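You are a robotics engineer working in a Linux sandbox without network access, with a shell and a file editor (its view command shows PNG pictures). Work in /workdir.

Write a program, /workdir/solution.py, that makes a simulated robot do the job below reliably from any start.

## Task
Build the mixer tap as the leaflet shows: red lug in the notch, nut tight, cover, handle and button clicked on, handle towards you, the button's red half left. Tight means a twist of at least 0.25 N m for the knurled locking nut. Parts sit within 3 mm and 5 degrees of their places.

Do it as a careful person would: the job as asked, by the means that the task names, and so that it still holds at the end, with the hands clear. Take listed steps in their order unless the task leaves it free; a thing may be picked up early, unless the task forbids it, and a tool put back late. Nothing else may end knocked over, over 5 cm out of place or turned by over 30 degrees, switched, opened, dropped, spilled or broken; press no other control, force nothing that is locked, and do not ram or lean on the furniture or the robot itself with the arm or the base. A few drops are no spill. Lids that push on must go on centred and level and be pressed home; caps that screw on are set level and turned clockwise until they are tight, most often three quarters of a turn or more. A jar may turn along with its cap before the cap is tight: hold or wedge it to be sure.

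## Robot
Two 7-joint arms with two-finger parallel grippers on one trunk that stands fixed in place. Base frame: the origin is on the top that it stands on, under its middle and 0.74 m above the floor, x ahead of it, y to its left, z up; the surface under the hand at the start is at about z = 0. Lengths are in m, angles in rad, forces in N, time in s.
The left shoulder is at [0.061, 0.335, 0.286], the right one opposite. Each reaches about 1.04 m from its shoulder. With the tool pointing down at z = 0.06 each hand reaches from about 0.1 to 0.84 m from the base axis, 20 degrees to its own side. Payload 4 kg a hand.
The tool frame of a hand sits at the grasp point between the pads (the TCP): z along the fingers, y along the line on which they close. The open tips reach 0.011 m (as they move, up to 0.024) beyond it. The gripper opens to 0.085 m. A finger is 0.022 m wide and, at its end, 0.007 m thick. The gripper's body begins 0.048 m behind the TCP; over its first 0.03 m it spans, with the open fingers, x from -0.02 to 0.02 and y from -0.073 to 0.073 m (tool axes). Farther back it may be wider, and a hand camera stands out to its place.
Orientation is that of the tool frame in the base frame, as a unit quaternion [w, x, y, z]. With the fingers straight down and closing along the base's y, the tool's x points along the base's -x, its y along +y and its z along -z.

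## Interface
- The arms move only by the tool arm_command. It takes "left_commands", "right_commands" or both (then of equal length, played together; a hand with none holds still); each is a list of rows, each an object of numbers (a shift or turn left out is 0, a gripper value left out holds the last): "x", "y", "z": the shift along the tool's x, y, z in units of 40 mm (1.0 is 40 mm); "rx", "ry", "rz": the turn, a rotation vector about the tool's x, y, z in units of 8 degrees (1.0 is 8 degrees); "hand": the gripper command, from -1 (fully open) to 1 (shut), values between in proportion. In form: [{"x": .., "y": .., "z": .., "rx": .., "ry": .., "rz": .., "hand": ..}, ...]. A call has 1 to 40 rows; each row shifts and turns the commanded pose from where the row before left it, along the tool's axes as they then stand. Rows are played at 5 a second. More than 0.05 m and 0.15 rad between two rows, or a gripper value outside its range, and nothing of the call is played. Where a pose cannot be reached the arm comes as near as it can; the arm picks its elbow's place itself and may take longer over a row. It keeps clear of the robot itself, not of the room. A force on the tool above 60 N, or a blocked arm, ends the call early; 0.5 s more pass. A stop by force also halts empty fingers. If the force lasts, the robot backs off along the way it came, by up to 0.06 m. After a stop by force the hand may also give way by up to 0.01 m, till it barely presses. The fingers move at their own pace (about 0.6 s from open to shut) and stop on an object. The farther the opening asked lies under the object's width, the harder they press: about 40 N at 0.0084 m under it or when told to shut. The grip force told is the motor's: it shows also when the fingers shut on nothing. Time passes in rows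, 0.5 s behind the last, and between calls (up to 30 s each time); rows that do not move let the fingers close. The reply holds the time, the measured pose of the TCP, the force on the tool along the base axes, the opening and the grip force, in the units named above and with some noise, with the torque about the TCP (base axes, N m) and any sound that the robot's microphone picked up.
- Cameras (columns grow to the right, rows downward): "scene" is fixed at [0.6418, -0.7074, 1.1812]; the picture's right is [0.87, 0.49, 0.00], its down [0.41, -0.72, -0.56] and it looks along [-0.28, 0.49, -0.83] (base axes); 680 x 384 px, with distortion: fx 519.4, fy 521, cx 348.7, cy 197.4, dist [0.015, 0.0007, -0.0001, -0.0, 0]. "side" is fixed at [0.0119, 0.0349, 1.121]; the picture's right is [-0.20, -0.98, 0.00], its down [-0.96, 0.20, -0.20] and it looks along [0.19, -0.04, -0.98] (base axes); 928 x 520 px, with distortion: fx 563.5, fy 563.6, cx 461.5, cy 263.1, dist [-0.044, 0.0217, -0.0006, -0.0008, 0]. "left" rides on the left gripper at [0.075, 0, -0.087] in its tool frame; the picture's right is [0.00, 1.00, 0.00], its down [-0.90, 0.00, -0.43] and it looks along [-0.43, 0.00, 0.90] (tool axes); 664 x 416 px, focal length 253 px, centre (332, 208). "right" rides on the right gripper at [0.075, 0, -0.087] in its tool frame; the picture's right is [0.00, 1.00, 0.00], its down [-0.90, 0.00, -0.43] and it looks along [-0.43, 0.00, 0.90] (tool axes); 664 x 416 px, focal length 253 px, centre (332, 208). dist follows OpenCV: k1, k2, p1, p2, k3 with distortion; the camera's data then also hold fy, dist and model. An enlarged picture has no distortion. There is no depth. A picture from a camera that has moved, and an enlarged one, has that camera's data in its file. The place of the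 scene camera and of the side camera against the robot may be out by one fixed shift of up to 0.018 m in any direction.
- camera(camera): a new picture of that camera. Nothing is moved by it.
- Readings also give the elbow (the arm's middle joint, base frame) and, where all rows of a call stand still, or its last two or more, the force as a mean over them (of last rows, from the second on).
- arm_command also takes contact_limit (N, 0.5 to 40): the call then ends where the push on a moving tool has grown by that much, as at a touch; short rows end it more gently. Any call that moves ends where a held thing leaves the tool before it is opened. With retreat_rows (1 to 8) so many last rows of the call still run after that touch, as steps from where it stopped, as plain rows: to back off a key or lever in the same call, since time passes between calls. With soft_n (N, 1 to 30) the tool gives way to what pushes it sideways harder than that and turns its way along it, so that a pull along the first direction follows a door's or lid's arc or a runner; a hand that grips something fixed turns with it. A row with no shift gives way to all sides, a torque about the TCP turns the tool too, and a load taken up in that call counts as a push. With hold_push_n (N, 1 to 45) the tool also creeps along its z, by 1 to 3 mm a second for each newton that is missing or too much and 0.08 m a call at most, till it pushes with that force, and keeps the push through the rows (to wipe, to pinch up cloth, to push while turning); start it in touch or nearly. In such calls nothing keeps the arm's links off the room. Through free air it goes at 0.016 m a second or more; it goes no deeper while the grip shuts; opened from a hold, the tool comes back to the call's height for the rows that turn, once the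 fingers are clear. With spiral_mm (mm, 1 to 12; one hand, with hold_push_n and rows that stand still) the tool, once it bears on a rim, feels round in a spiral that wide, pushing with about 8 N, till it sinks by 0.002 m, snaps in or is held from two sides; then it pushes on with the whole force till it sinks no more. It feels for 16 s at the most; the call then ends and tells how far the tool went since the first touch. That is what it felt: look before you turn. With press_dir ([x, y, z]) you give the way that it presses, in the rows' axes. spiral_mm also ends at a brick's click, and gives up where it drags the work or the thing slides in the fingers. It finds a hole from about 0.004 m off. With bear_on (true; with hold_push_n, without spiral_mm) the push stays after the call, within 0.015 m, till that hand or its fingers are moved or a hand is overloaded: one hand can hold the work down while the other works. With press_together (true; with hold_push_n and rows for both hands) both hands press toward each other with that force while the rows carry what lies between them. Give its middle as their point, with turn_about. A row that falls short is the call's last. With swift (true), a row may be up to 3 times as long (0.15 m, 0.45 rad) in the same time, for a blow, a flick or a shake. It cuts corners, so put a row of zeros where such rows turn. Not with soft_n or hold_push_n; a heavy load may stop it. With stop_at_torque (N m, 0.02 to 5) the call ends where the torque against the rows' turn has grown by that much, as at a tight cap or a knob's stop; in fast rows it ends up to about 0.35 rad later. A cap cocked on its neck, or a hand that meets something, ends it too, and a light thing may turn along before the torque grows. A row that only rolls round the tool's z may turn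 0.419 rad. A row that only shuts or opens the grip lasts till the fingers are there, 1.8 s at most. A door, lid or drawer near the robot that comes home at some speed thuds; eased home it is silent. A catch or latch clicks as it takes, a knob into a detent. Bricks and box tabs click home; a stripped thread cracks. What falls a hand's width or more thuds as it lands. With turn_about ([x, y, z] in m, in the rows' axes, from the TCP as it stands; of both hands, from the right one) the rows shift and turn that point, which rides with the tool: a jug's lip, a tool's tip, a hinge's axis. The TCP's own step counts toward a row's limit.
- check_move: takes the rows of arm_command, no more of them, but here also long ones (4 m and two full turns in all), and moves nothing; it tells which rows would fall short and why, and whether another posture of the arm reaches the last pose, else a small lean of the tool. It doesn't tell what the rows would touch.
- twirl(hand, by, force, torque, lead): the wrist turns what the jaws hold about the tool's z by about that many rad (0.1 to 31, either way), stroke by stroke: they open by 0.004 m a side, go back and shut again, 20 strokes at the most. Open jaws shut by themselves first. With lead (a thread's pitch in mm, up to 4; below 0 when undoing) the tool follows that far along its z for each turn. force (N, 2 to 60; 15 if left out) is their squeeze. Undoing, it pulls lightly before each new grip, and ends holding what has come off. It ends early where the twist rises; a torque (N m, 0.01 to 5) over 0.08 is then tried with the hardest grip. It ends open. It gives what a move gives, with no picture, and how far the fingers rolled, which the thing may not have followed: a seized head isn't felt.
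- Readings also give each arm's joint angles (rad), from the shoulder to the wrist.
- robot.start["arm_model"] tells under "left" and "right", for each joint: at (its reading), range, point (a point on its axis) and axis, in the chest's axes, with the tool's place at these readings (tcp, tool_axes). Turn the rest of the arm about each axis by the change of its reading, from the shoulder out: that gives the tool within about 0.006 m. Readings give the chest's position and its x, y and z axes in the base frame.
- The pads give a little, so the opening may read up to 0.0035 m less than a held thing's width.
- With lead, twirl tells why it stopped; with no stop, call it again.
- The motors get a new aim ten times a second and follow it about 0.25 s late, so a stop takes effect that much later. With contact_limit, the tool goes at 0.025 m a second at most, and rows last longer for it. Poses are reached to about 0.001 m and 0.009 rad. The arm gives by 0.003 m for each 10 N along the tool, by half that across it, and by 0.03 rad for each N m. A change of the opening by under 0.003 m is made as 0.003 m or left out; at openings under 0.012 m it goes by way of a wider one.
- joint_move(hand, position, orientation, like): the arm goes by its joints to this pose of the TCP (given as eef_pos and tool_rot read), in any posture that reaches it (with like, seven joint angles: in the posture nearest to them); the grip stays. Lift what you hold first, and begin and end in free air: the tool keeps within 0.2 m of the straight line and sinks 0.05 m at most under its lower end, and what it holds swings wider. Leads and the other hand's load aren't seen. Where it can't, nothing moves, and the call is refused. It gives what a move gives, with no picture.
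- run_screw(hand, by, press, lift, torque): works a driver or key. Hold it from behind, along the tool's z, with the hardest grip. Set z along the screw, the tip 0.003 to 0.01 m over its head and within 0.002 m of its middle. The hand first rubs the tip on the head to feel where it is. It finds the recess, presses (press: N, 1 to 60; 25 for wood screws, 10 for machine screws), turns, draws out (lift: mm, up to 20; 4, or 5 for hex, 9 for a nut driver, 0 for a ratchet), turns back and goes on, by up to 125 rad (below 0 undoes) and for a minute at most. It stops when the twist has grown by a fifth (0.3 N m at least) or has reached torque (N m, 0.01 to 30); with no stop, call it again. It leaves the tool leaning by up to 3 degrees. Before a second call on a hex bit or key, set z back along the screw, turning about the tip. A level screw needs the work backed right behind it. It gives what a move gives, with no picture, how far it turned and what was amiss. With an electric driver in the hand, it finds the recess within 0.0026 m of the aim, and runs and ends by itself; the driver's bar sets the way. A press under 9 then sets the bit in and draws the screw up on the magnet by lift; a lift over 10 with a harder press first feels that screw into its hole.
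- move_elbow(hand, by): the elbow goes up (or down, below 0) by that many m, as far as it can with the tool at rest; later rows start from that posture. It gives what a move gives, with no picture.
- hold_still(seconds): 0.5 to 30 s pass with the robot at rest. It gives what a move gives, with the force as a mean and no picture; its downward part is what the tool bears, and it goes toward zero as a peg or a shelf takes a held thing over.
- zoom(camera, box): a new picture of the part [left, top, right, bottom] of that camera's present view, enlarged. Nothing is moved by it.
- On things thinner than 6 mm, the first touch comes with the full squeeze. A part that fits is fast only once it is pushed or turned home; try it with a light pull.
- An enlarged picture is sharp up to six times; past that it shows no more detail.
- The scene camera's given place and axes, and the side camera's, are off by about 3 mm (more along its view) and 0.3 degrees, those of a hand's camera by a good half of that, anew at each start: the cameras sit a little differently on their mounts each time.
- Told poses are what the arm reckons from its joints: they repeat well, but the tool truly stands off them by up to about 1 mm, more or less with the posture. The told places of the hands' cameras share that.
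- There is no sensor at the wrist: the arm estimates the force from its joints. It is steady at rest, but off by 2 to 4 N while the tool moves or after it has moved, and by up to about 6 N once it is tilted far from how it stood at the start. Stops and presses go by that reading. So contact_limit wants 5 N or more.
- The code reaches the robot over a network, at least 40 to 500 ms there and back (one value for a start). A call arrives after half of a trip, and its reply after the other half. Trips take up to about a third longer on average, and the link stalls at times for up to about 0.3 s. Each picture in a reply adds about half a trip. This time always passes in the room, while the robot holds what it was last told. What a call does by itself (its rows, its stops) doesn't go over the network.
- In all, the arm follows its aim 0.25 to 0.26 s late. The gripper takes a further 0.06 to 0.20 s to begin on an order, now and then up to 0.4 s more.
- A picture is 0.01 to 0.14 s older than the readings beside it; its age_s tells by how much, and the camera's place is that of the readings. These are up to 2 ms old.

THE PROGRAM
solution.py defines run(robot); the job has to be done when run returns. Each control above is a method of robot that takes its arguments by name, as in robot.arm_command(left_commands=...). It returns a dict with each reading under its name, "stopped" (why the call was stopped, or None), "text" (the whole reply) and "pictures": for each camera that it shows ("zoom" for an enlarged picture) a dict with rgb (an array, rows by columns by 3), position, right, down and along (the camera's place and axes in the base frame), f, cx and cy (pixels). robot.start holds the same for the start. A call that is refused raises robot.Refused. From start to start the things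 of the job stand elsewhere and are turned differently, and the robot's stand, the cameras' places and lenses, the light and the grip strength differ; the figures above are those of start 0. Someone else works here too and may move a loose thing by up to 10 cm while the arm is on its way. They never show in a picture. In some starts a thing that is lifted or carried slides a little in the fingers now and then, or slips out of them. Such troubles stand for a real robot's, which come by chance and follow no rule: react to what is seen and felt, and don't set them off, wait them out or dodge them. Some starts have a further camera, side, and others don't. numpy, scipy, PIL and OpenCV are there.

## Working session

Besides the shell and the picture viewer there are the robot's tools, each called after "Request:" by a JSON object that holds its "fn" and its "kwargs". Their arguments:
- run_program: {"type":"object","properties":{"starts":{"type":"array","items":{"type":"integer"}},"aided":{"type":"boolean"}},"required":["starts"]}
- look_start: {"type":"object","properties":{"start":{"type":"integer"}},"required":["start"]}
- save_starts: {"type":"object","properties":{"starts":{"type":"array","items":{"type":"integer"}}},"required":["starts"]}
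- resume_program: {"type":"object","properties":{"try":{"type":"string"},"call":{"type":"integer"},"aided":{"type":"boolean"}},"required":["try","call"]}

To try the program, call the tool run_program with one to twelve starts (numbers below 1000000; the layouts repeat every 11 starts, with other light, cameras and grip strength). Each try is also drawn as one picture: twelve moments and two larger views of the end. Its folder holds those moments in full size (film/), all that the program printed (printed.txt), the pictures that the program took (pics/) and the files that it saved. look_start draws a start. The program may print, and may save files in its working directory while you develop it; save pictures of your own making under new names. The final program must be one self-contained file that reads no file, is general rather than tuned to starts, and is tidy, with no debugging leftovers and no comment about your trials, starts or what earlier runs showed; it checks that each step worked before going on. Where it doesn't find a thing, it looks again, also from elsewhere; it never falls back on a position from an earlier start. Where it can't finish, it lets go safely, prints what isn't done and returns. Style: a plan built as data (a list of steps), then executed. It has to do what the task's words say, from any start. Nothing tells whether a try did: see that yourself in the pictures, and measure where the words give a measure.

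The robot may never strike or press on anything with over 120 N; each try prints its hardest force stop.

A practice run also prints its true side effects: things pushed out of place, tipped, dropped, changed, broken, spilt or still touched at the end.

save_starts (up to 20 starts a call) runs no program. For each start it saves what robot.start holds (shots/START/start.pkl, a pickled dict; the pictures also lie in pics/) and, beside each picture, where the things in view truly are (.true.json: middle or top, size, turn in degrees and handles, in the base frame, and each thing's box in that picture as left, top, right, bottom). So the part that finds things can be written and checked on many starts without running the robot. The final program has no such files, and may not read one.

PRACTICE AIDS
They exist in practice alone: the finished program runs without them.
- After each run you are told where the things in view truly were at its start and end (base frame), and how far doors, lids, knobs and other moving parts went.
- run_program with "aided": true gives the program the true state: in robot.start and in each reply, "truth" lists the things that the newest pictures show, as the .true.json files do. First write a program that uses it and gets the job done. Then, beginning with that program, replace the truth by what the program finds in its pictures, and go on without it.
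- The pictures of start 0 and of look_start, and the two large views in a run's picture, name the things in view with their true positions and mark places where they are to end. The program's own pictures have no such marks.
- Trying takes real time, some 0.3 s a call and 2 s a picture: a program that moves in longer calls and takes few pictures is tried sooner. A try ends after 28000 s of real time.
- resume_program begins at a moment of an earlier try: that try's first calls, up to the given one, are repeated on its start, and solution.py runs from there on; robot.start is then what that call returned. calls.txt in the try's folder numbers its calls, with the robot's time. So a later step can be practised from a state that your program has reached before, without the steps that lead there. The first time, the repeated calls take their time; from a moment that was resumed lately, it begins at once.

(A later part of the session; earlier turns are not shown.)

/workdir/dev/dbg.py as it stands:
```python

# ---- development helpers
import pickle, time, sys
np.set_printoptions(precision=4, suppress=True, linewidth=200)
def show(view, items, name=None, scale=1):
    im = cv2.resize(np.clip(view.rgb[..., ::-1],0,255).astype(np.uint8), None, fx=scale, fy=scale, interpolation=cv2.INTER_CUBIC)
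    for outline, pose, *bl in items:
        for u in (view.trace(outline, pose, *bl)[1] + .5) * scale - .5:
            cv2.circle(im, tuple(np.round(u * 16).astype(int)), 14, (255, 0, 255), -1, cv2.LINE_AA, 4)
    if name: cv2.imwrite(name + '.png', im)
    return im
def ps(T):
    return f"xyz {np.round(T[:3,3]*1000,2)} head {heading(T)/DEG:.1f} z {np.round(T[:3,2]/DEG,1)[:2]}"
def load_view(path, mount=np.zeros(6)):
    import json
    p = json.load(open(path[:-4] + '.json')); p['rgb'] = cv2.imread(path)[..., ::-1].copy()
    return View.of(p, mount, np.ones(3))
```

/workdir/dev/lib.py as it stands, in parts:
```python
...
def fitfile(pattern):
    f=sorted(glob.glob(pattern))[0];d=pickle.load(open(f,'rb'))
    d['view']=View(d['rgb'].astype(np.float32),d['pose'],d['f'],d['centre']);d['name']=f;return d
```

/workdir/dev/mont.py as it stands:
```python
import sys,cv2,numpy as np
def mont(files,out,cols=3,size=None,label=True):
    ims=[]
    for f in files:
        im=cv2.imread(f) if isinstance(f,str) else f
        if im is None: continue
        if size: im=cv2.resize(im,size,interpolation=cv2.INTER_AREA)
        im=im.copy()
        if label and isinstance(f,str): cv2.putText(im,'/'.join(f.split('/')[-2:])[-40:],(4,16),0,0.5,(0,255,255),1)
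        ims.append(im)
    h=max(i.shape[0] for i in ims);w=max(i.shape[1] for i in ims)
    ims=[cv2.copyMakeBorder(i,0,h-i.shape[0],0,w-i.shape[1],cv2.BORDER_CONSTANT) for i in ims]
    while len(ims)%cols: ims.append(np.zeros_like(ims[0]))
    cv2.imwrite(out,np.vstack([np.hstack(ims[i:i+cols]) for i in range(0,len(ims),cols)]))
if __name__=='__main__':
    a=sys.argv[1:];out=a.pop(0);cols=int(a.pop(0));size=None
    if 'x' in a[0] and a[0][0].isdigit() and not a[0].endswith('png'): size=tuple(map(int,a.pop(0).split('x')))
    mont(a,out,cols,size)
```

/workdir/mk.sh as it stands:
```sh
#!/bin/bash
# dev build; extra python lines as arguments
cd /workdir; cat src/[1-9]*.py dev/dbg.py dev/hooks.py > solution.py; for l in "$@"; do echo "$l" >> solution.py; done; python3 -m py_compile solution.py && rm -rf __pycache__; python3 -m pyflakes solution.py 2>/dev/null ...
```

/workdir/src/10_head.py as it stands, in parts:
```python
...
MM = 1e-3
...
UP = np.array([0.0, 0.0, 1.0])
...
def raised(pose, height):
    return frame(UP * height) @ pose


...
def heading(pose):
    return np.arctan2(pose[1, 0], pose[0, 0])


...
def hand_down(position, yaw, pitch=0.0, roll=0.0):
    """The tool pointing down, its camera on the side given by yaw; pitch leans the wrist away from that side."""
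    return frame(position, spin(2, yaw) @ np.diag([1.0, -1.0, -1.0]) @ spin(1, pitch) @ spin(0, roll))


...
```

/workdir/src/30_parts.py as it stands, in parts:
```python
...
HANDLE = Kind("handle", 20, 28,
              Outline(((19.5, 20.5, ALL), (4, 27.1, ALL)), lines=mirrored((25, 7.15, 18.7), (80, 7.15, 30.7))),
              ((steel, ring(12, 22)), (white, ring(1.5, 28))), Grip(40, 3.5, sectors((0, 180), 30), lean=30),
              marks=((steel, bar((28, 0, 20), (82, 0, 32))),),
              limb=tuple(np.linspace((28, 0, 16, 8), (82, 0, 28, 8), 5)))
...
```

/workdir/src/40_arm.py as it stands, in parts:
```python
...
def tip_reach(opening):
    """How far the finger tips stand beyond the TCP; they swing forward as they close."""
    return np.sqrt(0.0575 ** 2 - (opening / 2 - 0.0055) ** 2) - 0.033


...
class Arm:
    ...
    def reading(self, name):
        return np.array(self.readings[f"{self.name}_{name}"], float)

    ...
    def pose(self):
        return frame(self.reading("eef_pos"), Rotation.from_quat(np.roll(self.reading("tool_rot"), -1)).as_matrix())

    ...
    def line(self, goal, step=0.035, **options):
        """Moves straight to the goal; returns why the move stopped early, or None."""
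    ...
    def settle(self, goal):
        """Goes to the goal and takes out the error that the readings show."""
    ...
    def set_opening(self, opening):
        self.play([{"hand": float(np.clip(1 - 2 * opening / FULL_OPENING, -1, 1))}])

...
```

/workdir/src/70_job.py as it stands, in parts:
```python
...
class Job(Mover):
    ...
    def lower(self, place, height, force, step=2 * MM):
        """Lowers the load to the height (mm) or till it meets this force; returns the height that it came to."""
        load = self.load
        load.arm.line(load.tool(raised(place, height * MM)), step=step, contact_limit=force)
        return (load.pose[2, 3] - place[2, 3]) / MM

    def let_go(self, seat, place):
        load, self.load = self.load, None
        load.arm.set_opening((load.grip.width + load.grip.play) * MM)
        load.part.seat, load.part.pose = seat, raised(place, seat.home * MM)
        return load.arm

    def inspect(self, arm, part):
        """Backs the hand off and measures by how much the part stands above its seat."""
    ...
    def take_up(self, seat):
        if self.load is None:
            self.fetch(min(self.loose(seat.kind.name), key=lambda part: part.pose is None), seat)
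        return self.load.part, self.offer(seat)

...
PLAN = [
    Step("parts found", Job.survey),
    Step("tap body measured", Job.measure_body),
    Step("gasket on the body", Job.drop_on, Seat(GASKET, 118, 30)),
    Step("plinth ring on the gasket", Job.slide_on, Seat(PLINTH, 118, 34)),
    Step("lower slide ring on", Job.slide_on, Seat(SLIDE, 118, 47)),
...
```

Request:
{"fn": "resume_program", "kwargs": {"try": "016_start0", "call": 170, "aided": true}}

```text
start 0: the program ran to its end; ended at 486 s after 46 calls; force stops 0; side effects: none; picture: runs/019_start0/film.png
truly, at the start (base frame, m): base gasket middle [0.3, 0.277, 0.016], turned -103.0 degrees; plinth ring middle [0.454, 0.182, 0.007], turned -124.0 degrees; slide ring middle [0.281, 0.193, 0.016], turned -103.0 degrees; swivel spout middle [0.135, -0.094, 0.025], turned 175.0 degrees; slide ring middle [0.262, 0.109, 0.016], turned -103.0 degrees; valve cartridge middle [0.385, -0.094, 0.036], turned 128.0 degrees; knurled locking nut middle [0.179, 0.221, 0.008], turned -7.0 degrees; dome cover middle [0.334, -0.371, 0.012], turned 140.0 degrees; tap handle middle [0.205, -0.274, 0.017], turned 72.0 degrees; hot and cold button middle [0.342, -0.294, 0.006], turned -140.0 degrees; tap carton middle [0.63, 0.37, 0.035], turned -86.0 degrees; mixer tap leaflet middle [0.596, -0.152, 0.133], turned -97.0 degrees; ring rest middle [0.281, 0.193, 0.007], turned -103.0 degrees
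truly, at the end (base frame, m): base gasket middle [0.254, -0.1, 0.032], turned -38.0 degrees; plinth ring middle [0.397, 0.042, 0.007], turned -159.0 degrees; slide ring middle [0.255, -0.1, 0.036], turned -75.0 degrees; swivel spout middle [0.177, -0.099, 0.074], turned -90.0 degrees; slide ring middle [0.256, -0.1, 0.091], turned -35.0 degrees; valve cartridge middle [0.254, -0.1, 0.116], turned -90.0 degrees; knurled locking nut middle [0.255, -0.1, 0.115], turned -14.0 degrees; dome cover middle [0.334, -0.371, 0.012], turned 140.0 degrees; tap handle middle [0.205, -0.274, 0.017], turned 72.0 degrees; hot and cold button middle [0.342, -0.294, 0.006], turned -140.0 degrees; ring rest middle [0.28, 0.195, 0.007], turned -103.0 degrees; mixer tap leaflet middle [0.596, -0.152, 0.133], turned -97.0 degrees; prop block middle [0.225, -0.423, 0.017], turned -90.0 degrees; tap carton middle [0.63, 0.37, 0.035], turned -86.0 degrees
87  81.08] head -179.6 z [-0.  -0.1] | d [0.5 0.4 2.7] 0.4deg
=== 8 nut tight (call 23, t 324, real 73)
   #24 t327 r arm_c4  p[ 255.3 -100.5  290.8] F[ 0.  -0.3 -1. ] w24.8 
   #25 t333 l joint0  p[341.5 432.5 370. ] F[ 1.1 -2.2  0.8] w68.5 
   #27 t336 r joint0  p[176.  214.8 289.5] F[ 0.5 -0.3 -0.2] w24.8 
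  take right cost 0.40 yaw 75 lean 0 swivel -0.00
   #28 t338 r arm_c1 [-0.54] p[176.3 214.6 290. ] F[ 1.  -0.5  0. ] w65.7 
   #29 t339 r arm_c6  p[175.9 215.2  94.1] F[ 0.7  0.1 -1.1] w65.7 
    f004_lying_nut q 0.70 xyz [179.33 220.25   0.08] head -0.0 z [-0.  0.] | d [3.3 5.6 0.1] 0.0deg
   #31 t341 r arm_c3  p[179.9 220.5  40.7] F[-0.2  0.5 -0.3] w65.7 
   #32 t343 r arm_c5 {'contact_limit': 6} p[179.8 219.7  23.3] F[0.3 0.  0.1] w65.7 
   #33 t344 r arm_c1 [0.12] p[179.3 219.8  23.3] F[-0.6 -0.5  1. ] w49.6 
   #34 t346 r arm_c5  p[179.6 220.4  59.3] F[-0.2 -1.2 -2.7] w49.6 
   #35 t349 r arm_c10  p[179.5 220.1 290.5] F[-0.5  0.8 -2.6] w49.6 
   #37 t352 r joint0  p[ 255.  -100.9  289.6] F[ 0.1  1.9 -0.8] w49.6 
  take right cost 0.23 yaw 90 lean 0 swivel -0.00
   #38 t354 r arm_c4  p[ 254.8 -101.1  190.5] F[-1.  -0.2 -0.5] w49.6 
    f005_gripped_nut q 0.60 xyz [ 255.4  -100.75  167.59] head 15.0 z [-0.   0.3] | d [ 0.7 -0.   0.3] 0.1deg
   #40 t355 r arm_c1  p[ 254.7 -101.3  178.6] F[ 0.2 -0.5 -0.5] w49.6 
   #41 t361 r arm_c25 {'contact_limit': 8} p[ 255.1 -100.5  137.5] F[0.9 0.1 0.9] w49.6 stopped in row 24 (right hand): the force on the tool changed by as much as was asked; the commanded pose now lies on the row's line, as far along as the tool got
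  lower to 106.0 -> 114.2
   #42 t429 r twirl0 {'by': 20, 'force': 15, 'torque': 0.4, 'lead': 1.5} p[255.2 -99.8 133.9] F[-0.8 -0.4 -1. ] w73.6 fingers rolled: 17.453 strokes: 6
   #43 t483 r twirl0 {'by': 20, 'force': 15, 'torque': 0.4, 'lead': 1.5} p[ 255.  -100.3  132.3] F[ 0.1 -0.6 -1. ] w73.6 fingers rolled: 7.837 strokes: 5 stopped: the twist at the wrist rose to the torque asked for
   #44 t484 r arm_c1 [-0.55] p[ 255.  -100.3  132.3] F[ 0.1 -0.7 -0.9] w66.8 
   #45 t485 r arm_c2  p[ 255.5 -100.6  171. ] F[ 0.4  0.8 -1.4] w66.8 
    f006_seated_nut q 0.56 xyz [ 255.27 -100.11  108.1 ] head -180.0 z [0.1 0.2] | d [-0.1  0.1  1.7] 0.2deg
=== 9 dome cover clicked on (call 46, t 485, real 129)
=== 10 handle clicked on, towards the robot (call 46, t 485, real 129)
=== 11 button clicked on, red half left (call 46, t 485, real 129)
=== 12 hands clear (call 46, t 485, real 129)
The tap is built.
```

```bash
cd /workdir && sed -n '1,/=== 8/p' runs/019_start0/printed.txt | cut -c1-300; sed -n 88,100p runs/019_start0/calls.txt
```

```text
=== 7 cartridge in, its red lug in the notch (call 0, t 288, real 60)
   #1 t290 r arm_c5  p[ 256.4 -100.9  290. ] F[-0.6 -0.7 -1.2] w68.5 
   #3 t293 r joint0  p[ 381.1 -100.2  289.7] F[-1.5  0.5 -0.6] w68.5 
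  take right cost 0.15 yaw -54 lean 0 swivel -0.00
   #4 t295 r arm_c1 [0.41] p[ 380.8 -100.3  289.7] F[-1.4  0.6 -0.4] w25.2 
   #5 t296 r arm_c4  p[ 380.8 -100.   151.4] F[-0.2 -0.6 -0.4] w25.2 
    f001_lying_cartridge q 0.47 xyz [384.51 -95.23   0.3 ] head 38.7 z [-0.  0.] | d [3.6 4.9 0.3] 2.3deg
   #7 t298 r arm_c3  p[384.5 -95.1 100.5] F[ 0.5 -0.3  0.3] w25.2 
   #8 t300 r arm_c5 {'contact_limit': 6} p[384.4 -94.8  82.4] F[-0.3 -1.5 -0.6] w25.2 
   #9 t301 r arm_c1 [1.0] p[384.4 -94.9  82.2] F[-0.3 -1.5 -0.6] w9.2 
   #10 t303 r arm_c5  p[383.9 -95.3 116.9] F[ 0.4  0.3 -1.3] w9.2 
   #11 t305 r arm_c7  p[384.  -95.  289.9] F[-0.2 -0.5 -1.8] w9.2 
   #13 t312 r joint0  p[ 255.2 -101.3  289.7] F[ 1.2 -0.5 -0.9] w9.2 
  take right cost 0.14 yaw 90 lean 0 swivel -0.00
   #14 t314 r arm_c3  p[ 254.8 -100.8  217.7] F[-0.3 -0.7 -1.2] w9.2 
    f002_gripped_cartridge q 0.65 xyz [ 255.57 -100.61  136.37] head -180.0 z [-0.3 -0.1] | d [ 0.5 -0.2  0.6] 0.2deg
   #16 t315 r arm_c1  p[ 254.5 -101.1  204.8] F[-0.2  0.  -0.1] w9.2 
   #17 t316 r arm_c1  p[255.2 -99.4 204.9] F[-0.3 -0.2 -0.1] w9.2 
   #18 t317 r arm_c1  p[ 255.5 -100.7  204.6] F[-0.7  0.6 -0.9] w9.2 
   #19 t320 r arm_c9 {'contact_limit': 8} p[ 255.2 -100.6  187.8] F[-0.3  0.  -1. ] w8.8 
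  lower to 106.0 -> 106.1
   #20 t322 r arm_c8 {'contact_limit': 12} p[ 255.4 -100.2  161.8] F[ 1.  -0.2  0.1] w8.8 stopped in row 8 (right hand): the force on the tool changed by as much as was asked; the commanded pose now lies on the row's line, as far along as the tool got
  lower to 76.0 -> 80.1
   #21 t323 r arm_c1 [0.41] p[ 255.4 -100.2  161.7] F[ 1.3  0.  -0.4] w24.8 
   #22 t324 r arm_c2  p[ 255.3 -100.   200.6] F[ 0.8 -1.2 -1.6] w24.8 
    f003_seated_cartridge q 0.72 xyz [255.9  -99.87  81.08] head -179.6 z [-0.  -0.1] | d [0.5 0.4 2.7] 0.4deg
=== 8 nut tight (call 23, t 324, real 73)
88 140.6 s arm_command
89 140.8 s zoom
90 142.3 s arm_command
91 143.8 s arm_command
92 145.2 s arm_command
93 146.9 s arm_command
94 149.6 s arm_command
95 151.4 s arm_command
96 154.4 s joint_move
97 154.6 s check_move
98 156.6 s joint_move
99 158.6 s arm_command
100 158.8 s zoom
```

```bash
cd /workdir && tail -5 runs/019_start0/calls.txt; cat > dev/y3.py <<'E'

def _press(job,arm,height,opening,force,tag):
    arm.set_opening(opening)
    tool=hand_down(arm.tap[:3,3]+UP*(height*MM+tip_reach(opening)),heading(arm.aim))
    arm.settle(raised(tool,0.012))
    arm.line(raised(tool,-0.006),step=1.5*MM,contact_limit=6);print(tag,'touch at',height+(arm.pose[2,3]-tool[2,3])/MM)
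    for f in force:
        arm.line(raised(arm.aim,-0.014),step=1*MM,contact_limit=f);print(tag,f,'pressed to',height+(arm.pose[2,3]-tool[2,3])/MM,arm.reading('force'))
    arm.line(raised(tool,0.02))
def _exp(job,seat):
    for t in job.arms[0].readings.get('truth',[]):
        if 'nut' in t['name']: print(t)
    part,place=job.take_up(seat)
    h=job.lower(place,seat.home-3,6,1.5*MM)
    arm=job.let_go(seat,place);job.inspect(arm,part)
    top,op={'dome cover':(23.5,0.034),'handle':(22,0.016),'button':(11.5,0.0)}[seat.kind.name]
    _press(job,arm,h+top,op,(35,),seat.kind.name)
    job.inspect(arm,part)
for i,(m,h) in ((9,(135,108)),(10,(152,136)),(11,(166,158))): PLAN[i]=replace(PLAN[i],action=_exp,seat=replace(PLAN[i].seat,meets=m,home=h))
E
./mk.sh "RESUME=('runs/019_start0',9)" "$(cat dev/y3.py)"
```

```text
212 429.4 s twirl
213 482.6 s twirl
214 483.8 s arm_command
215 484.9 s arm_command
216 485.2 s zoom
```

Request:
{"fn": "resume_program", "kwargs": {"try": "019_start0", "call": 215, "aided": true}}

```text
start 0: the program ran to its end; ended at 639 s after 90 calls; force stops 0; side effects: none; picture: runs/020_start0/film.png
truly, at the start (base frame, m): base gasket middle [0.3, 0.277, 0.016], turned -103.0 degrees; plinth ring middle [0.454, 0.182, 0.007], turned -124.0 degrees; slide ring middle [0.281, 0.193, 0.016], turned -103.0 degrees; swivel spout middle [0.135, -0.094, 0.025], turned 175.0 degrees; slide ring middle [0.262, 0.109, 0.016], turned -103.0 degrees; valve cartridge middle [0.385, -0.094, 0.036], turned 128.0 degrees; knurled locking nut middle [0.179, 0.221, 0.008], turned -7.0 degrees; dome cover middle [0.334, -0.371, 0.012], turned 140.0 degrees; tap handle middle [0.205, -0.274, 0.017], turned 72.0 degrees;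 hot and cold button middle [0.342, -0.294, 0.006], turned -140.0 degrees; tap carton middle [0.63, 0.37, 0.035], turned -86.0 degrees; mixer tap leaflet middle [0.596, -0.152, 0.133], turned -97.0 degrees; ring rest middle [0.281, 0.193, 0.007], turned -103.0 degrees
truly, at the end (base frame, m): base gasket middle [0.254, -0.1, 0.032], turned -38.0 degrees; plinth ring middle [0.397, 0.042, 0.007], turned -159.0 degrees; slide ring middle [0.255, -0.1, 0.036], turned -75.0 degrees; swivel spout middle [0.177, -0.099, 0.074], turned -91.0 degrees; slide ring middle [0.256, -0.1, 0.091], turned -35.0 degrees; valve cartridge middle [0.373, -0.103, 0.036], turned 130.0 degrees; knurled locking nut middle [0.255, -0.1, 0.115], turned 2.0 degrees; dome cover middle [0.255, -0.1, 0.12], turned 135.0 degrees; tap handle middle [0.037, -0.213, 0.014], turned -148.0 degrees; hot and cold button middle [0.25, -0.101, 0.09], turned -38.0 degrees; mixer tap leaflet middle [0.596, -0.152, 0.133], turned -97.0 degrees; ring rest middle [0.28, 0.195, 0.007], turned -103.0 degrees; prop block middle [0.225, -0.423, 0.017], turned -90.0 degrees
.015], 'yaw': 2.0, 'tilt': 0, 'foot_top_z': [0.108, 0.123]}
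   #63 t598 r joint0  p[ 358.4 -294.   289.8] F[ 0.5 -0.7 -2.1] w34.4 
  take right cost 0.83 yaw -21 lean 8 swivel -0.00
   #64 t599 r arm_c1 [0.15] p[ 358.5 -294.4  290. ] F[ 0.6 -0.7 -2.1] w34.4 
   #65 t601 r arm_c6  p[ 358.6 -295.2   97. ] F[ 0.5 -0.7 -0.4] w34.4 
    f011_lying_button q 0.74 xyz [ 342.03 -293.86    0.03] head 39.6 z [0. 0.] | d [-4.2 -3.7  0. ] 0.5deg
   #67 t603 r arm_c3  p[ 347.  -295.9   41.1] F[-0.4 -0.3 -0.3] w34.4 
   #68 t604 r arm_c4 {'contact_limit': 6} p[ 344.8 -295.2   27.1] F[ 0.   0.4 -0.4] w34.4 
   #69 t606 r arm_c1 [0.81] p[ 344.8 -295.5   27. ] F[ 0.   0.3 -1. ] w19.6 
   #70 t607 r arm_c5  p[ 345.  -295.3   62.4] F[ 1.   0.8 -1.7] w19.6 
   #71 t610 r arm_c10  p[ 344.7 -294.7  291.3] F[ 0.2  0.1 -2.3] w19.6 
   #72 t612 l arm_c3  p[ 254.1 -101.1  290.7] F[-0.1 -0.3 -0.5] w16.4 
   #73 t614 l joint0  p[ 99.5 103.7 370.1] F[ 1.6 -2.4 -1.6] w16.4 
   #75 t617 r joint0  p[258.2 -99.3 290.3] F[ 0.6 -0.5 -1.5] w19.6 
  take right cost 0.05 yaw 30 lean 8 swivel -0.00
   #76 t619 r arm_c4  p[258.3 -99.3 210. ] F[-0.5 -0.9 -0.8] w19.6 
    f012_gripped_button q 0.67 xyz [ 255.69 -101.16  183.27] head 90.2 z [-0.1 -0. ] | d [ 0.4 -0.8  0.2] 0.4deg
   #78 t620 r arm_c1  p[257.9 -98.4 197.7] F[ 0.  -0.8 -1. ] w19.6 
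   #79 t623 r arm_c11 {'contact_limit': 6} p[257.7 -98.5 182.4] F[-1.7  0.1 -0.7] w19.6 
  lower to 155.0 -> 155.3
   #80 t624 r arm_c1 [0.15] p[257.9 -98.4 182.6] F[-0.5 -0.5 -1. ] w35.6 
   #81 t625 r arm_c2  p[258.3 -98.2 220.5] F[-0.7 -1.2 -2.6] w35.6 
    f013_seated_button q 0.08 xyz [255.8  -98.9  170.38] head -167.7 z [-0. -0.] | d [ 0.4  1.4 12. ] 102.3deg
   #83 t627 r arm_c1 [1.0] p[258.3 -98.3 220. ] F[-0.7 -1.4 -2.4] w0.0 
   #84 t628 r arm_c2  p[ 255.2 -100.3  204.1] F[-0.5 -0.3 -0.9] w0.0 
   #85 t632 r arm_c13 {'contact_limit': 6} p[ 255.4 -100.1  185.4] F[-0.4 -0.2  0. ] w0.0 
button touch at 160.75136459498572
   #86 t635 r arm_c15 {'contact_limit': 35} p[ 255.3 -100.2  171.8] F[ 0.4 -0.3 -0.5] w0.0 
button 35 pressed to 147.15136459498572 [ 0.4 -0.3 -0.5]
   #87 t636 r arm_c2  p[ 255.2 -100.2  213. ] F[ 0.  -0.7 -2.1] w0.0 
   #88 t637 r arm_c1  p[ 254.9 -100.   232.2] F[ 0.8 -0.3 -1.6] w0.0 
    f014_seated_button q 0.13 xyz [ 254.19 -100.56  166.05] head -126.9 z [-0.1 -0. ] | d [-1.2 -0.3  7.6] 143.1deg
=== 12 hands clear (call 89, t 637, real 130)
   #90 t639 r arm_c3  p[ 254.7 -100.2  291.1] F[-0.2 -1.4 -2.6] w0.0 
The tap is built.
```

```bash
cd /workdir && cat $(ls -d runs/* | tail -1)/printed.txt | cut -c1-400
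```

```text
=== 9 dome cover clicked on (call 0, t 485, real 72)
{'name': 'knurled locking nut', 'centre': [0.255, -0.1, 0.115], 'size': [0.048, 0.048, 0.015], 'yaw': 2.0, 'tilt': 0, 'foot_top_z': [0.108, 0.123]}
   #1 t487 r arm_c5  p[254.3 -99.8 289.9] F[ 0.2  0.  -1.1] w65.7 
   #3 t493 r joint0  p[ 344.6 -380.5  289.9] F[ 0.5  0.7 -0.5] w65.7 
  take right cost 0.99 yaw -15 lean 8 swivel -0.00
   #4 t494 r arm_c1 [-0.73] p[ 344.7 -380.3  290. ] F[ 0.5  0.7 -0.4] w73.6 
   #5 t497 r arm_c6  p[ 344.1 -380.1   92.5] F[-0.2  0.  -0.3] w73.6 
    f001_lying_dome q 0.87 xyz [ 333.93 -371.06    0.14] head -0.0 z [0. 0.] | d [1.4 5.6 0.1] 0.0deg
   #7 t498 r arm_c3  p[ 339.5 -372.6   49.8] F[-0.5 -0.5  0. ] w73.6 
   #8 t500 r arm_c7 {'contact_limit': 6} p[ 336.7 -372.    23.7] F[ 0.6 -0.7  0.1] w73.6 
   #9 t502 r arm_c1 [-0.07] p[ 336.7 -372.    24.5] F[0.3 0.1 0.4] w56.4 
   #10 t504 r arm_c5  p[ 336.8 -371.7   58.8] F[ 0.4  0.2 -2.4] w56.4 
   #11 t506 r arm_c10  p[ 336.7 -372.3  290.2] F[-0.5 -0.5 -2.1] w56.4 
   #13 t510 r joint0  p[ 258.1 -100.7  289.5] F[ 0.9 -1.1 -1. ] w55.2 
  take right cost 0.05 yaw -15 lean 8 swivel -0.00
   #14 t512 r arm_c5  p[ 257.9 -101.3  176.5] F[ 0.4 -1.2  0.1] w55.2 
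    f002_gripped_dome q 0.82 xyz [ 255.69 -100.41  152.47] head -0.0 z [-0.5 -0.1] | d [ 0.5 -0.1  0.3] 0.3deg
   #16 t513 r arm_c1  p[ 257.4 -101.6  164.9] F[ 0.5 -0.6  0.9] w55.2 
   #17 t519 r arm_c24 {'contact_limit': 6} p[ 257.7 -101.4  133.6] F[0.6 0.  1.3] w55.2 stopped in row 24 (right hand): the force on the tool changed by as much as was asked; the commanded pose now lies on the row's line, as far along as the tool got
  lower to 105.0 -> 109.2
   #18 t520 r arm_c1 [-0.73] p[ 257.7 -101.5  133.5] F[0.5 0.  0.4] w73.6 
   #19 t522 r arm_c2  p[ 257.2 -101.4  183.1] F[ 0.7  0.1 -0.9] w73.6 
    f003_seated_dome q 0.85 xyz [ 255.08 -100.6   108.99] head -180.0 z [-0.1  0.2] | d [-0.3 -0.3  0.6] 0.2deg
   #21 t523 r arm_c1 [0.2] p[ 257.2 -101.3  182.4] F[ 0.6  0.3 -1. ] w33.6 
   #22 t524 r arm_c2  p[255.4 -99.6 168.1] F[ 0.5 -0.3 -1.2] w33.6 
   #23 t525 r arm_c1  p[ 255.6 -100.6  168.6] F[-0.4 -0.8 -0.6] w33.6 
   #24 t528 r arm_c13 {'contact_limit': 6} p[ 255.3 -100.6  156.1] F[-0.3 -0.3  0.3] w33.6 stopped in row 12 (right hand): the force on the tool changed by as much as was asked; the commanded pose now lies on the row's line, as far along as the tool got
dome cover touch at 132.3494525959893
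   #25 t534 r arm_c15 {'contact_limit': 35} p[ 255.4 -100.7  155.4] F[-0.4  0.  -0.7] w34.4 heard: snap stopped in row 15 (right hand): the force on the tool changed by as much as was asked; the commanded pose now lies on the row's line, as far along as the tool got
dome cover 35 pressed to 131.64945259598932 [-0.4  0.  -0.7]
   #26 t535 r arm_c1  p[255.2 -99.5 177.1] F[ 0.6 -0.5 -1.8] w34.4 
   #27 t536 r arm_c1  p[255.3 -99.4 197.2] F[ 0.9 -0.3 -1.4] w34.4 
    f004_seated_dome q 0.87 xyz [ 255.38 -100.43  107.85] head -180.0 z [-0.   0.3] | d [ 0.  -0.2 -0.6] 0.3deg
=== 10 handle clicked on, towards the robot (call 28, t 536, real 92)
{'name': 'knurled locking nut', 'centre': [0.255, -0.1, 0.115], 'size': [0.048, 0.048, 0.015], 'yaw': 2.0, 'tilt': 0, 'foot_top_z': [0.108, 0.123]}
   #29 t538 r arm_c4  p[ 254.8 -100.3  290.6] F[-0.3 -0.6 -2.2] w34.4 
   #30 t542 r joint0  p[ 289.8 -523.1  369.6] F[ 1.1  1.5 -1.2] w34.4 
   #32 t548 l joint0  p[ 188.  -260.2  290.3] F[-0.3 -2.8 -0.5] w68.5 
  take left cost 1.00 yaw 12 lean 10 swivel 0.00
   #33 t549 l arm_c1 [-0.32] p[ 188.4 -260.   290.3] F[-0.3 -2.8 -0.4] w56.4 
   #34 t551 l arm_c6  p[ 188.8 -260.5   97. ] F[-0.4 -1.6 -0.7] w56.4 
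    f005_lying_handle q 0.68 xyz [ 172.11 -264.76   -0.02] head -18.0 z [-0. -0.] | d [-0.7 -1.7  0. ] 0.3deg
   #36 t552 l arm_c3  p[ 180.9 -263.1   56.1] F[ 0.6 -0.3  0.4] w56.4 
   #37 t555 l arm_c8 {'contact_limit': 6} p[ 175.6 -264.2   27.7] F[ 2.  -1.1 -2. ] w56.4 
   #38 t556 l arm_c1 [0.34] p[ 175.7 -264.2   28. ] F[ 2.  -1.1 -1.8] w39.2 
   #39 t558 l arm_c5  p[ 175.8 -263.8   62.4] F[ 0.1 -0.8 -3.4] w39.2 
   #40 t561 l arm_c10  p[ 176.5 -263.7  290.1] F[ 0.  -1.9 -0.9] w39.2 
   #42 t570 l joint0  p[ 250.8 -103.2  290.2] F[-1.2 -3.1 -1.6] w39.2 
  take left cost 0.19 yaw -150 lean 10 swivel 0.00
   #43 t571 l arm_c4  p[ 251.  -102.6  197.3] F[ 0.7 -2.3  0.2] w39.2 
    f006_gripped_handle q 0.70 xyz [259.27 -99.02 164.75] head 179.3 z [-2.4 -1.3] | d [ 5.   1.9 -4.5] 2.7deg
   #45 t573 l arm_c1  p[ 248.2 -104.7  190.5] F[-0.2 -2.5 -1.2] w39.2 
   #46 t574 l arm_c1  p[ 247.6 -103.7  189.7] F[-0.5 -2.7 -1.4] w39.2 
    f007_gripped_handle q 0.61 xyz [256.41 -99.77 154.97] head -178.1 z [0.6 0.5] | d [ 1.9  1.1 -1.8] 2.1deg
   #48 t575 l arm_c1  p[ 245.8 -105.   191.5] F[-0.9 -0.7 -1. ] w39.2 
    f008_gripped_handle q 0.57 xyz [ 256.4  -100.21  155.62] head 179.3 z [-1.1 -0.3] | d [ 1.2  0.9 -1.3] 1.5deg
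   #50 t576 l arm_c1  p[ 245.3 -106.   192.7] F[-1.5 -1.8 -1.6] w39.2 
   #51 t580 l arm_c16 {'contact_limit': 6} p[ 245.2 -106.1  168.4] F[ 0.3 -1.7 -0.3] w39.2 
  lower to 133.0 -> 132.3
   #52 t582 l arm_c1 [-0.32] p[ 245.2 -106.   168.4] F[ 0.3 -1.7  0.6] w56.4 
   #53 t583 l arm_c2  p[ 244.6 -106.6  214.4] F[ 1.  -0.7 -1.8] w56.4 
    f009_seated_handle q 0.08 xyz [ 254.45 -101.87  146.41] head -45.1 z [-0. -0.] | d [-0.2 -0.5 10.4] 134.8deg
   #55 t585 l arm_c1 [0.62] p[ 244.  -105.7  213.9] F[ 0.8 -0.8 -1.7] w16.4 
   #56 t586 l arm_c2  p[ 254.3 -101.   191.3] F[-0.4 -3.  -0.7] w16.4 
   #57 t589 l arm_c13 {'contact_limit': 6} p[ 254.  -101.   172.4] F[ 0.1 -2.2 -1.1] w16.4 
handle touch at 147.95135939435073
   #58 t593 l arm_c15 {'contact_limit': 35} p[ 254.2 -101.6  159.2] F[ 0.3 -0.2 -1. ] w16.4 
handle 35 pressed to 134.75135939435074 [ 0.3 -0.2 -1. ]
   #59 t594 l arm_c2  p[ 254.6 -101.6  199.3] F[-0.1 -1.9  0. ] w16.4 
   #60 t595 l arm_c1  p[ 254.4 -101.5  219.9] F[-0.7 -2.  -1.7] w16.4 
    f010_seated_handle q 0.16 xyz [ 253.98 -100.64  139.76] head 64.0 z [-0.1  0. ] | d [-0.7  0.7  3.8] 116.0deg
=== 11 button clicked on, red half left (call 61, t 595, real 114)
{'name': 'knurled locking nut', 'centre': [0.255, -0.1, 0.115], 'size': [0.048, 0.048, 0.015], 'yaw': 2.0, 'tilt': 0, 'foot_top_z': [0.108, 0.123]}
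   #63 t598 r joint0  p[ 358.4 -294.   289.8] F[ 0.5 -0.7 -2.1] w34.4 
  take right cost 0.83 yaw -21 lean 8 swivel -0.00
   #64 t599 r arm_c1 [0.15] p[ 358.5 -294.4  290. ] F[ 0.6 -0.7 -2.1] w34.4 
   #65 t601 r arm_c6  p[ 358.6 -295.2   97. ] F[ 0.5 -0.7 -0.4] w34.4 
    f011_lying_button q 0.74 xyz [ 342.03 -293.86    0.03] head 39.6 z [0. 0.] | d [-4.2 -3.7  0. ] 0.5deg
   #67 t603 r arm_c3  p[ 347.  -295.9   41.1] F[-0.4 -0.3 -0.3] w34.4 
   #68 t604 r arm_c4 {'contact_limit': 6} p[ 344.8 -295.2   27.1] F[ 0.   0.4 -0.4] w34.4 
   #69 t606 r arm_c1 [0.81] p[ 344.8 -295.5   27. ] F[ 0.   0.3 -1. ] w19.6 
   #70 t607 r arm_c5  p[ 345.  -295.3   62.4] F[ 1.   0.8 -1.7] w19.6 
   #71 t610 r arm_c10  p[ 344.7 -294.7  291.3] F[ 0.2  0.1 -2.3] w19.6 
   #72 t612 l arm_c3  p[ 254.1 -101.1  290.7] F[-0.1 -0.3 -0.5] w16.4 
   #73 t614 l joint0  p[ 99.5 103.7 370.1] F[ 1.6 -2.4 -1.6] w16.4 
   #75 t617 r joint0  p[258.2 -99.3 290.3] F[ 0.6 -0.5 -1.5] w19.6 
  take right cost 0.05 yaw 30 lean 8 swivel -0.00
   #76 t619 r arm_c4  p[258.3 -99.3 210. ] F[-0.5 -0.9 -0.8] w19.6 
    f012_gripped_button q 0.67 xyz [ 255.69 -101.16  183.27] head 90.2 z [-0.1 -0. ] | d [ 0.4 -0.8  0.2] 0.4deg
   #78 t620 r arm_c1  p[257.9 -98.4 197.7] F[ 0.  -0.8 -1. ] w19.6 
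   #79 t623 r arm_c11 {'contact_limit': 6} p[257.7 -98.5 182.4] F[-1.7  0.1 -0.7] w19.6 
  lower to 155.0 -> 155.3
   #80 t624 r arm_c1 [0.15] p[257.9 -98.4 182.6] F[-0.5 -0.5 -1. ] w35.6 
   #81 t625 r arm_c2  p[258.3 -98.2 220.5] F[-0.7 -1.2 -2.6] w35.6 
    f013_seated_button q 0.08 xyz [255.8  -98.9  170.38] head -167.7 z [-0. -0.] | d [ 0.4  1.4 12. ] 102.3deg
   #83 t627 r arm_c1 [1.0] p[258.3 -98.3 220. ] F[-0.7 -1.4 -2.4] w0.0 
   #84 t628 r arm_c2  p[ 255.2 -100.3  204.1] F[-0.5 -0.3 -0.9] w0.0 
   #85 t632 r arm_c13 {'contact_limit': 6} p[ 255.4 -100.1  185.4] F[-0.4 -0.2  0. ] w0.0 
button touch at 160.75136459498572
   #86 t635 r arm_c15 {'contact_limit': 35} p[ 255.3 -100.2  171.8] F[ 0.4 -0.3 -0.5] w0.0 
button 35 pressed to 147.15136459498572 [ 0.4 -0.3 -0.5]
   #87 t636 r arm_c2  p[ 255.2 -100.2  213. ] F[ 0.  -0.7 -2.1] w0.0 
   #88 t637 r arm_c1  p[ 254.9 -100.   232.2] F[ 0.8 -0.3 -1.6] w0.0 
    f014_seated_button q 0.13 xyz [ 254.19 -100.56  166.05] head -126.9 z [-0.1 -0. ] | d [-1.2 -0.3  7.6] 143.1deg
=== 12 hands clear (call 89, t 637, real 130)
   #90 t639 r arm_c3  p[ 254.7 -100.2  291.1] F[-0.2 -1.4 -2.6] w0.0 
The tap is built.
```

```bash
cd /workdir && cat > dev/t9.py <<'E'
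exec(open('/workdir/dev/lib.py').read())
from mont import mont
ims=[]
for n in (6,):
    d=fitfile(f'runs/020_start0/f{n:03d}*.pkl');v=d['view']
    for P in (d['guess'],d['fit']):
        ims.append(show(v,[(HANDLE.outline,P)],scale=3)[200:1000,600:1500])
mont(ims,'my/m.png',2)
E
python3 dev/t9.py
```

```text
(no output)
```

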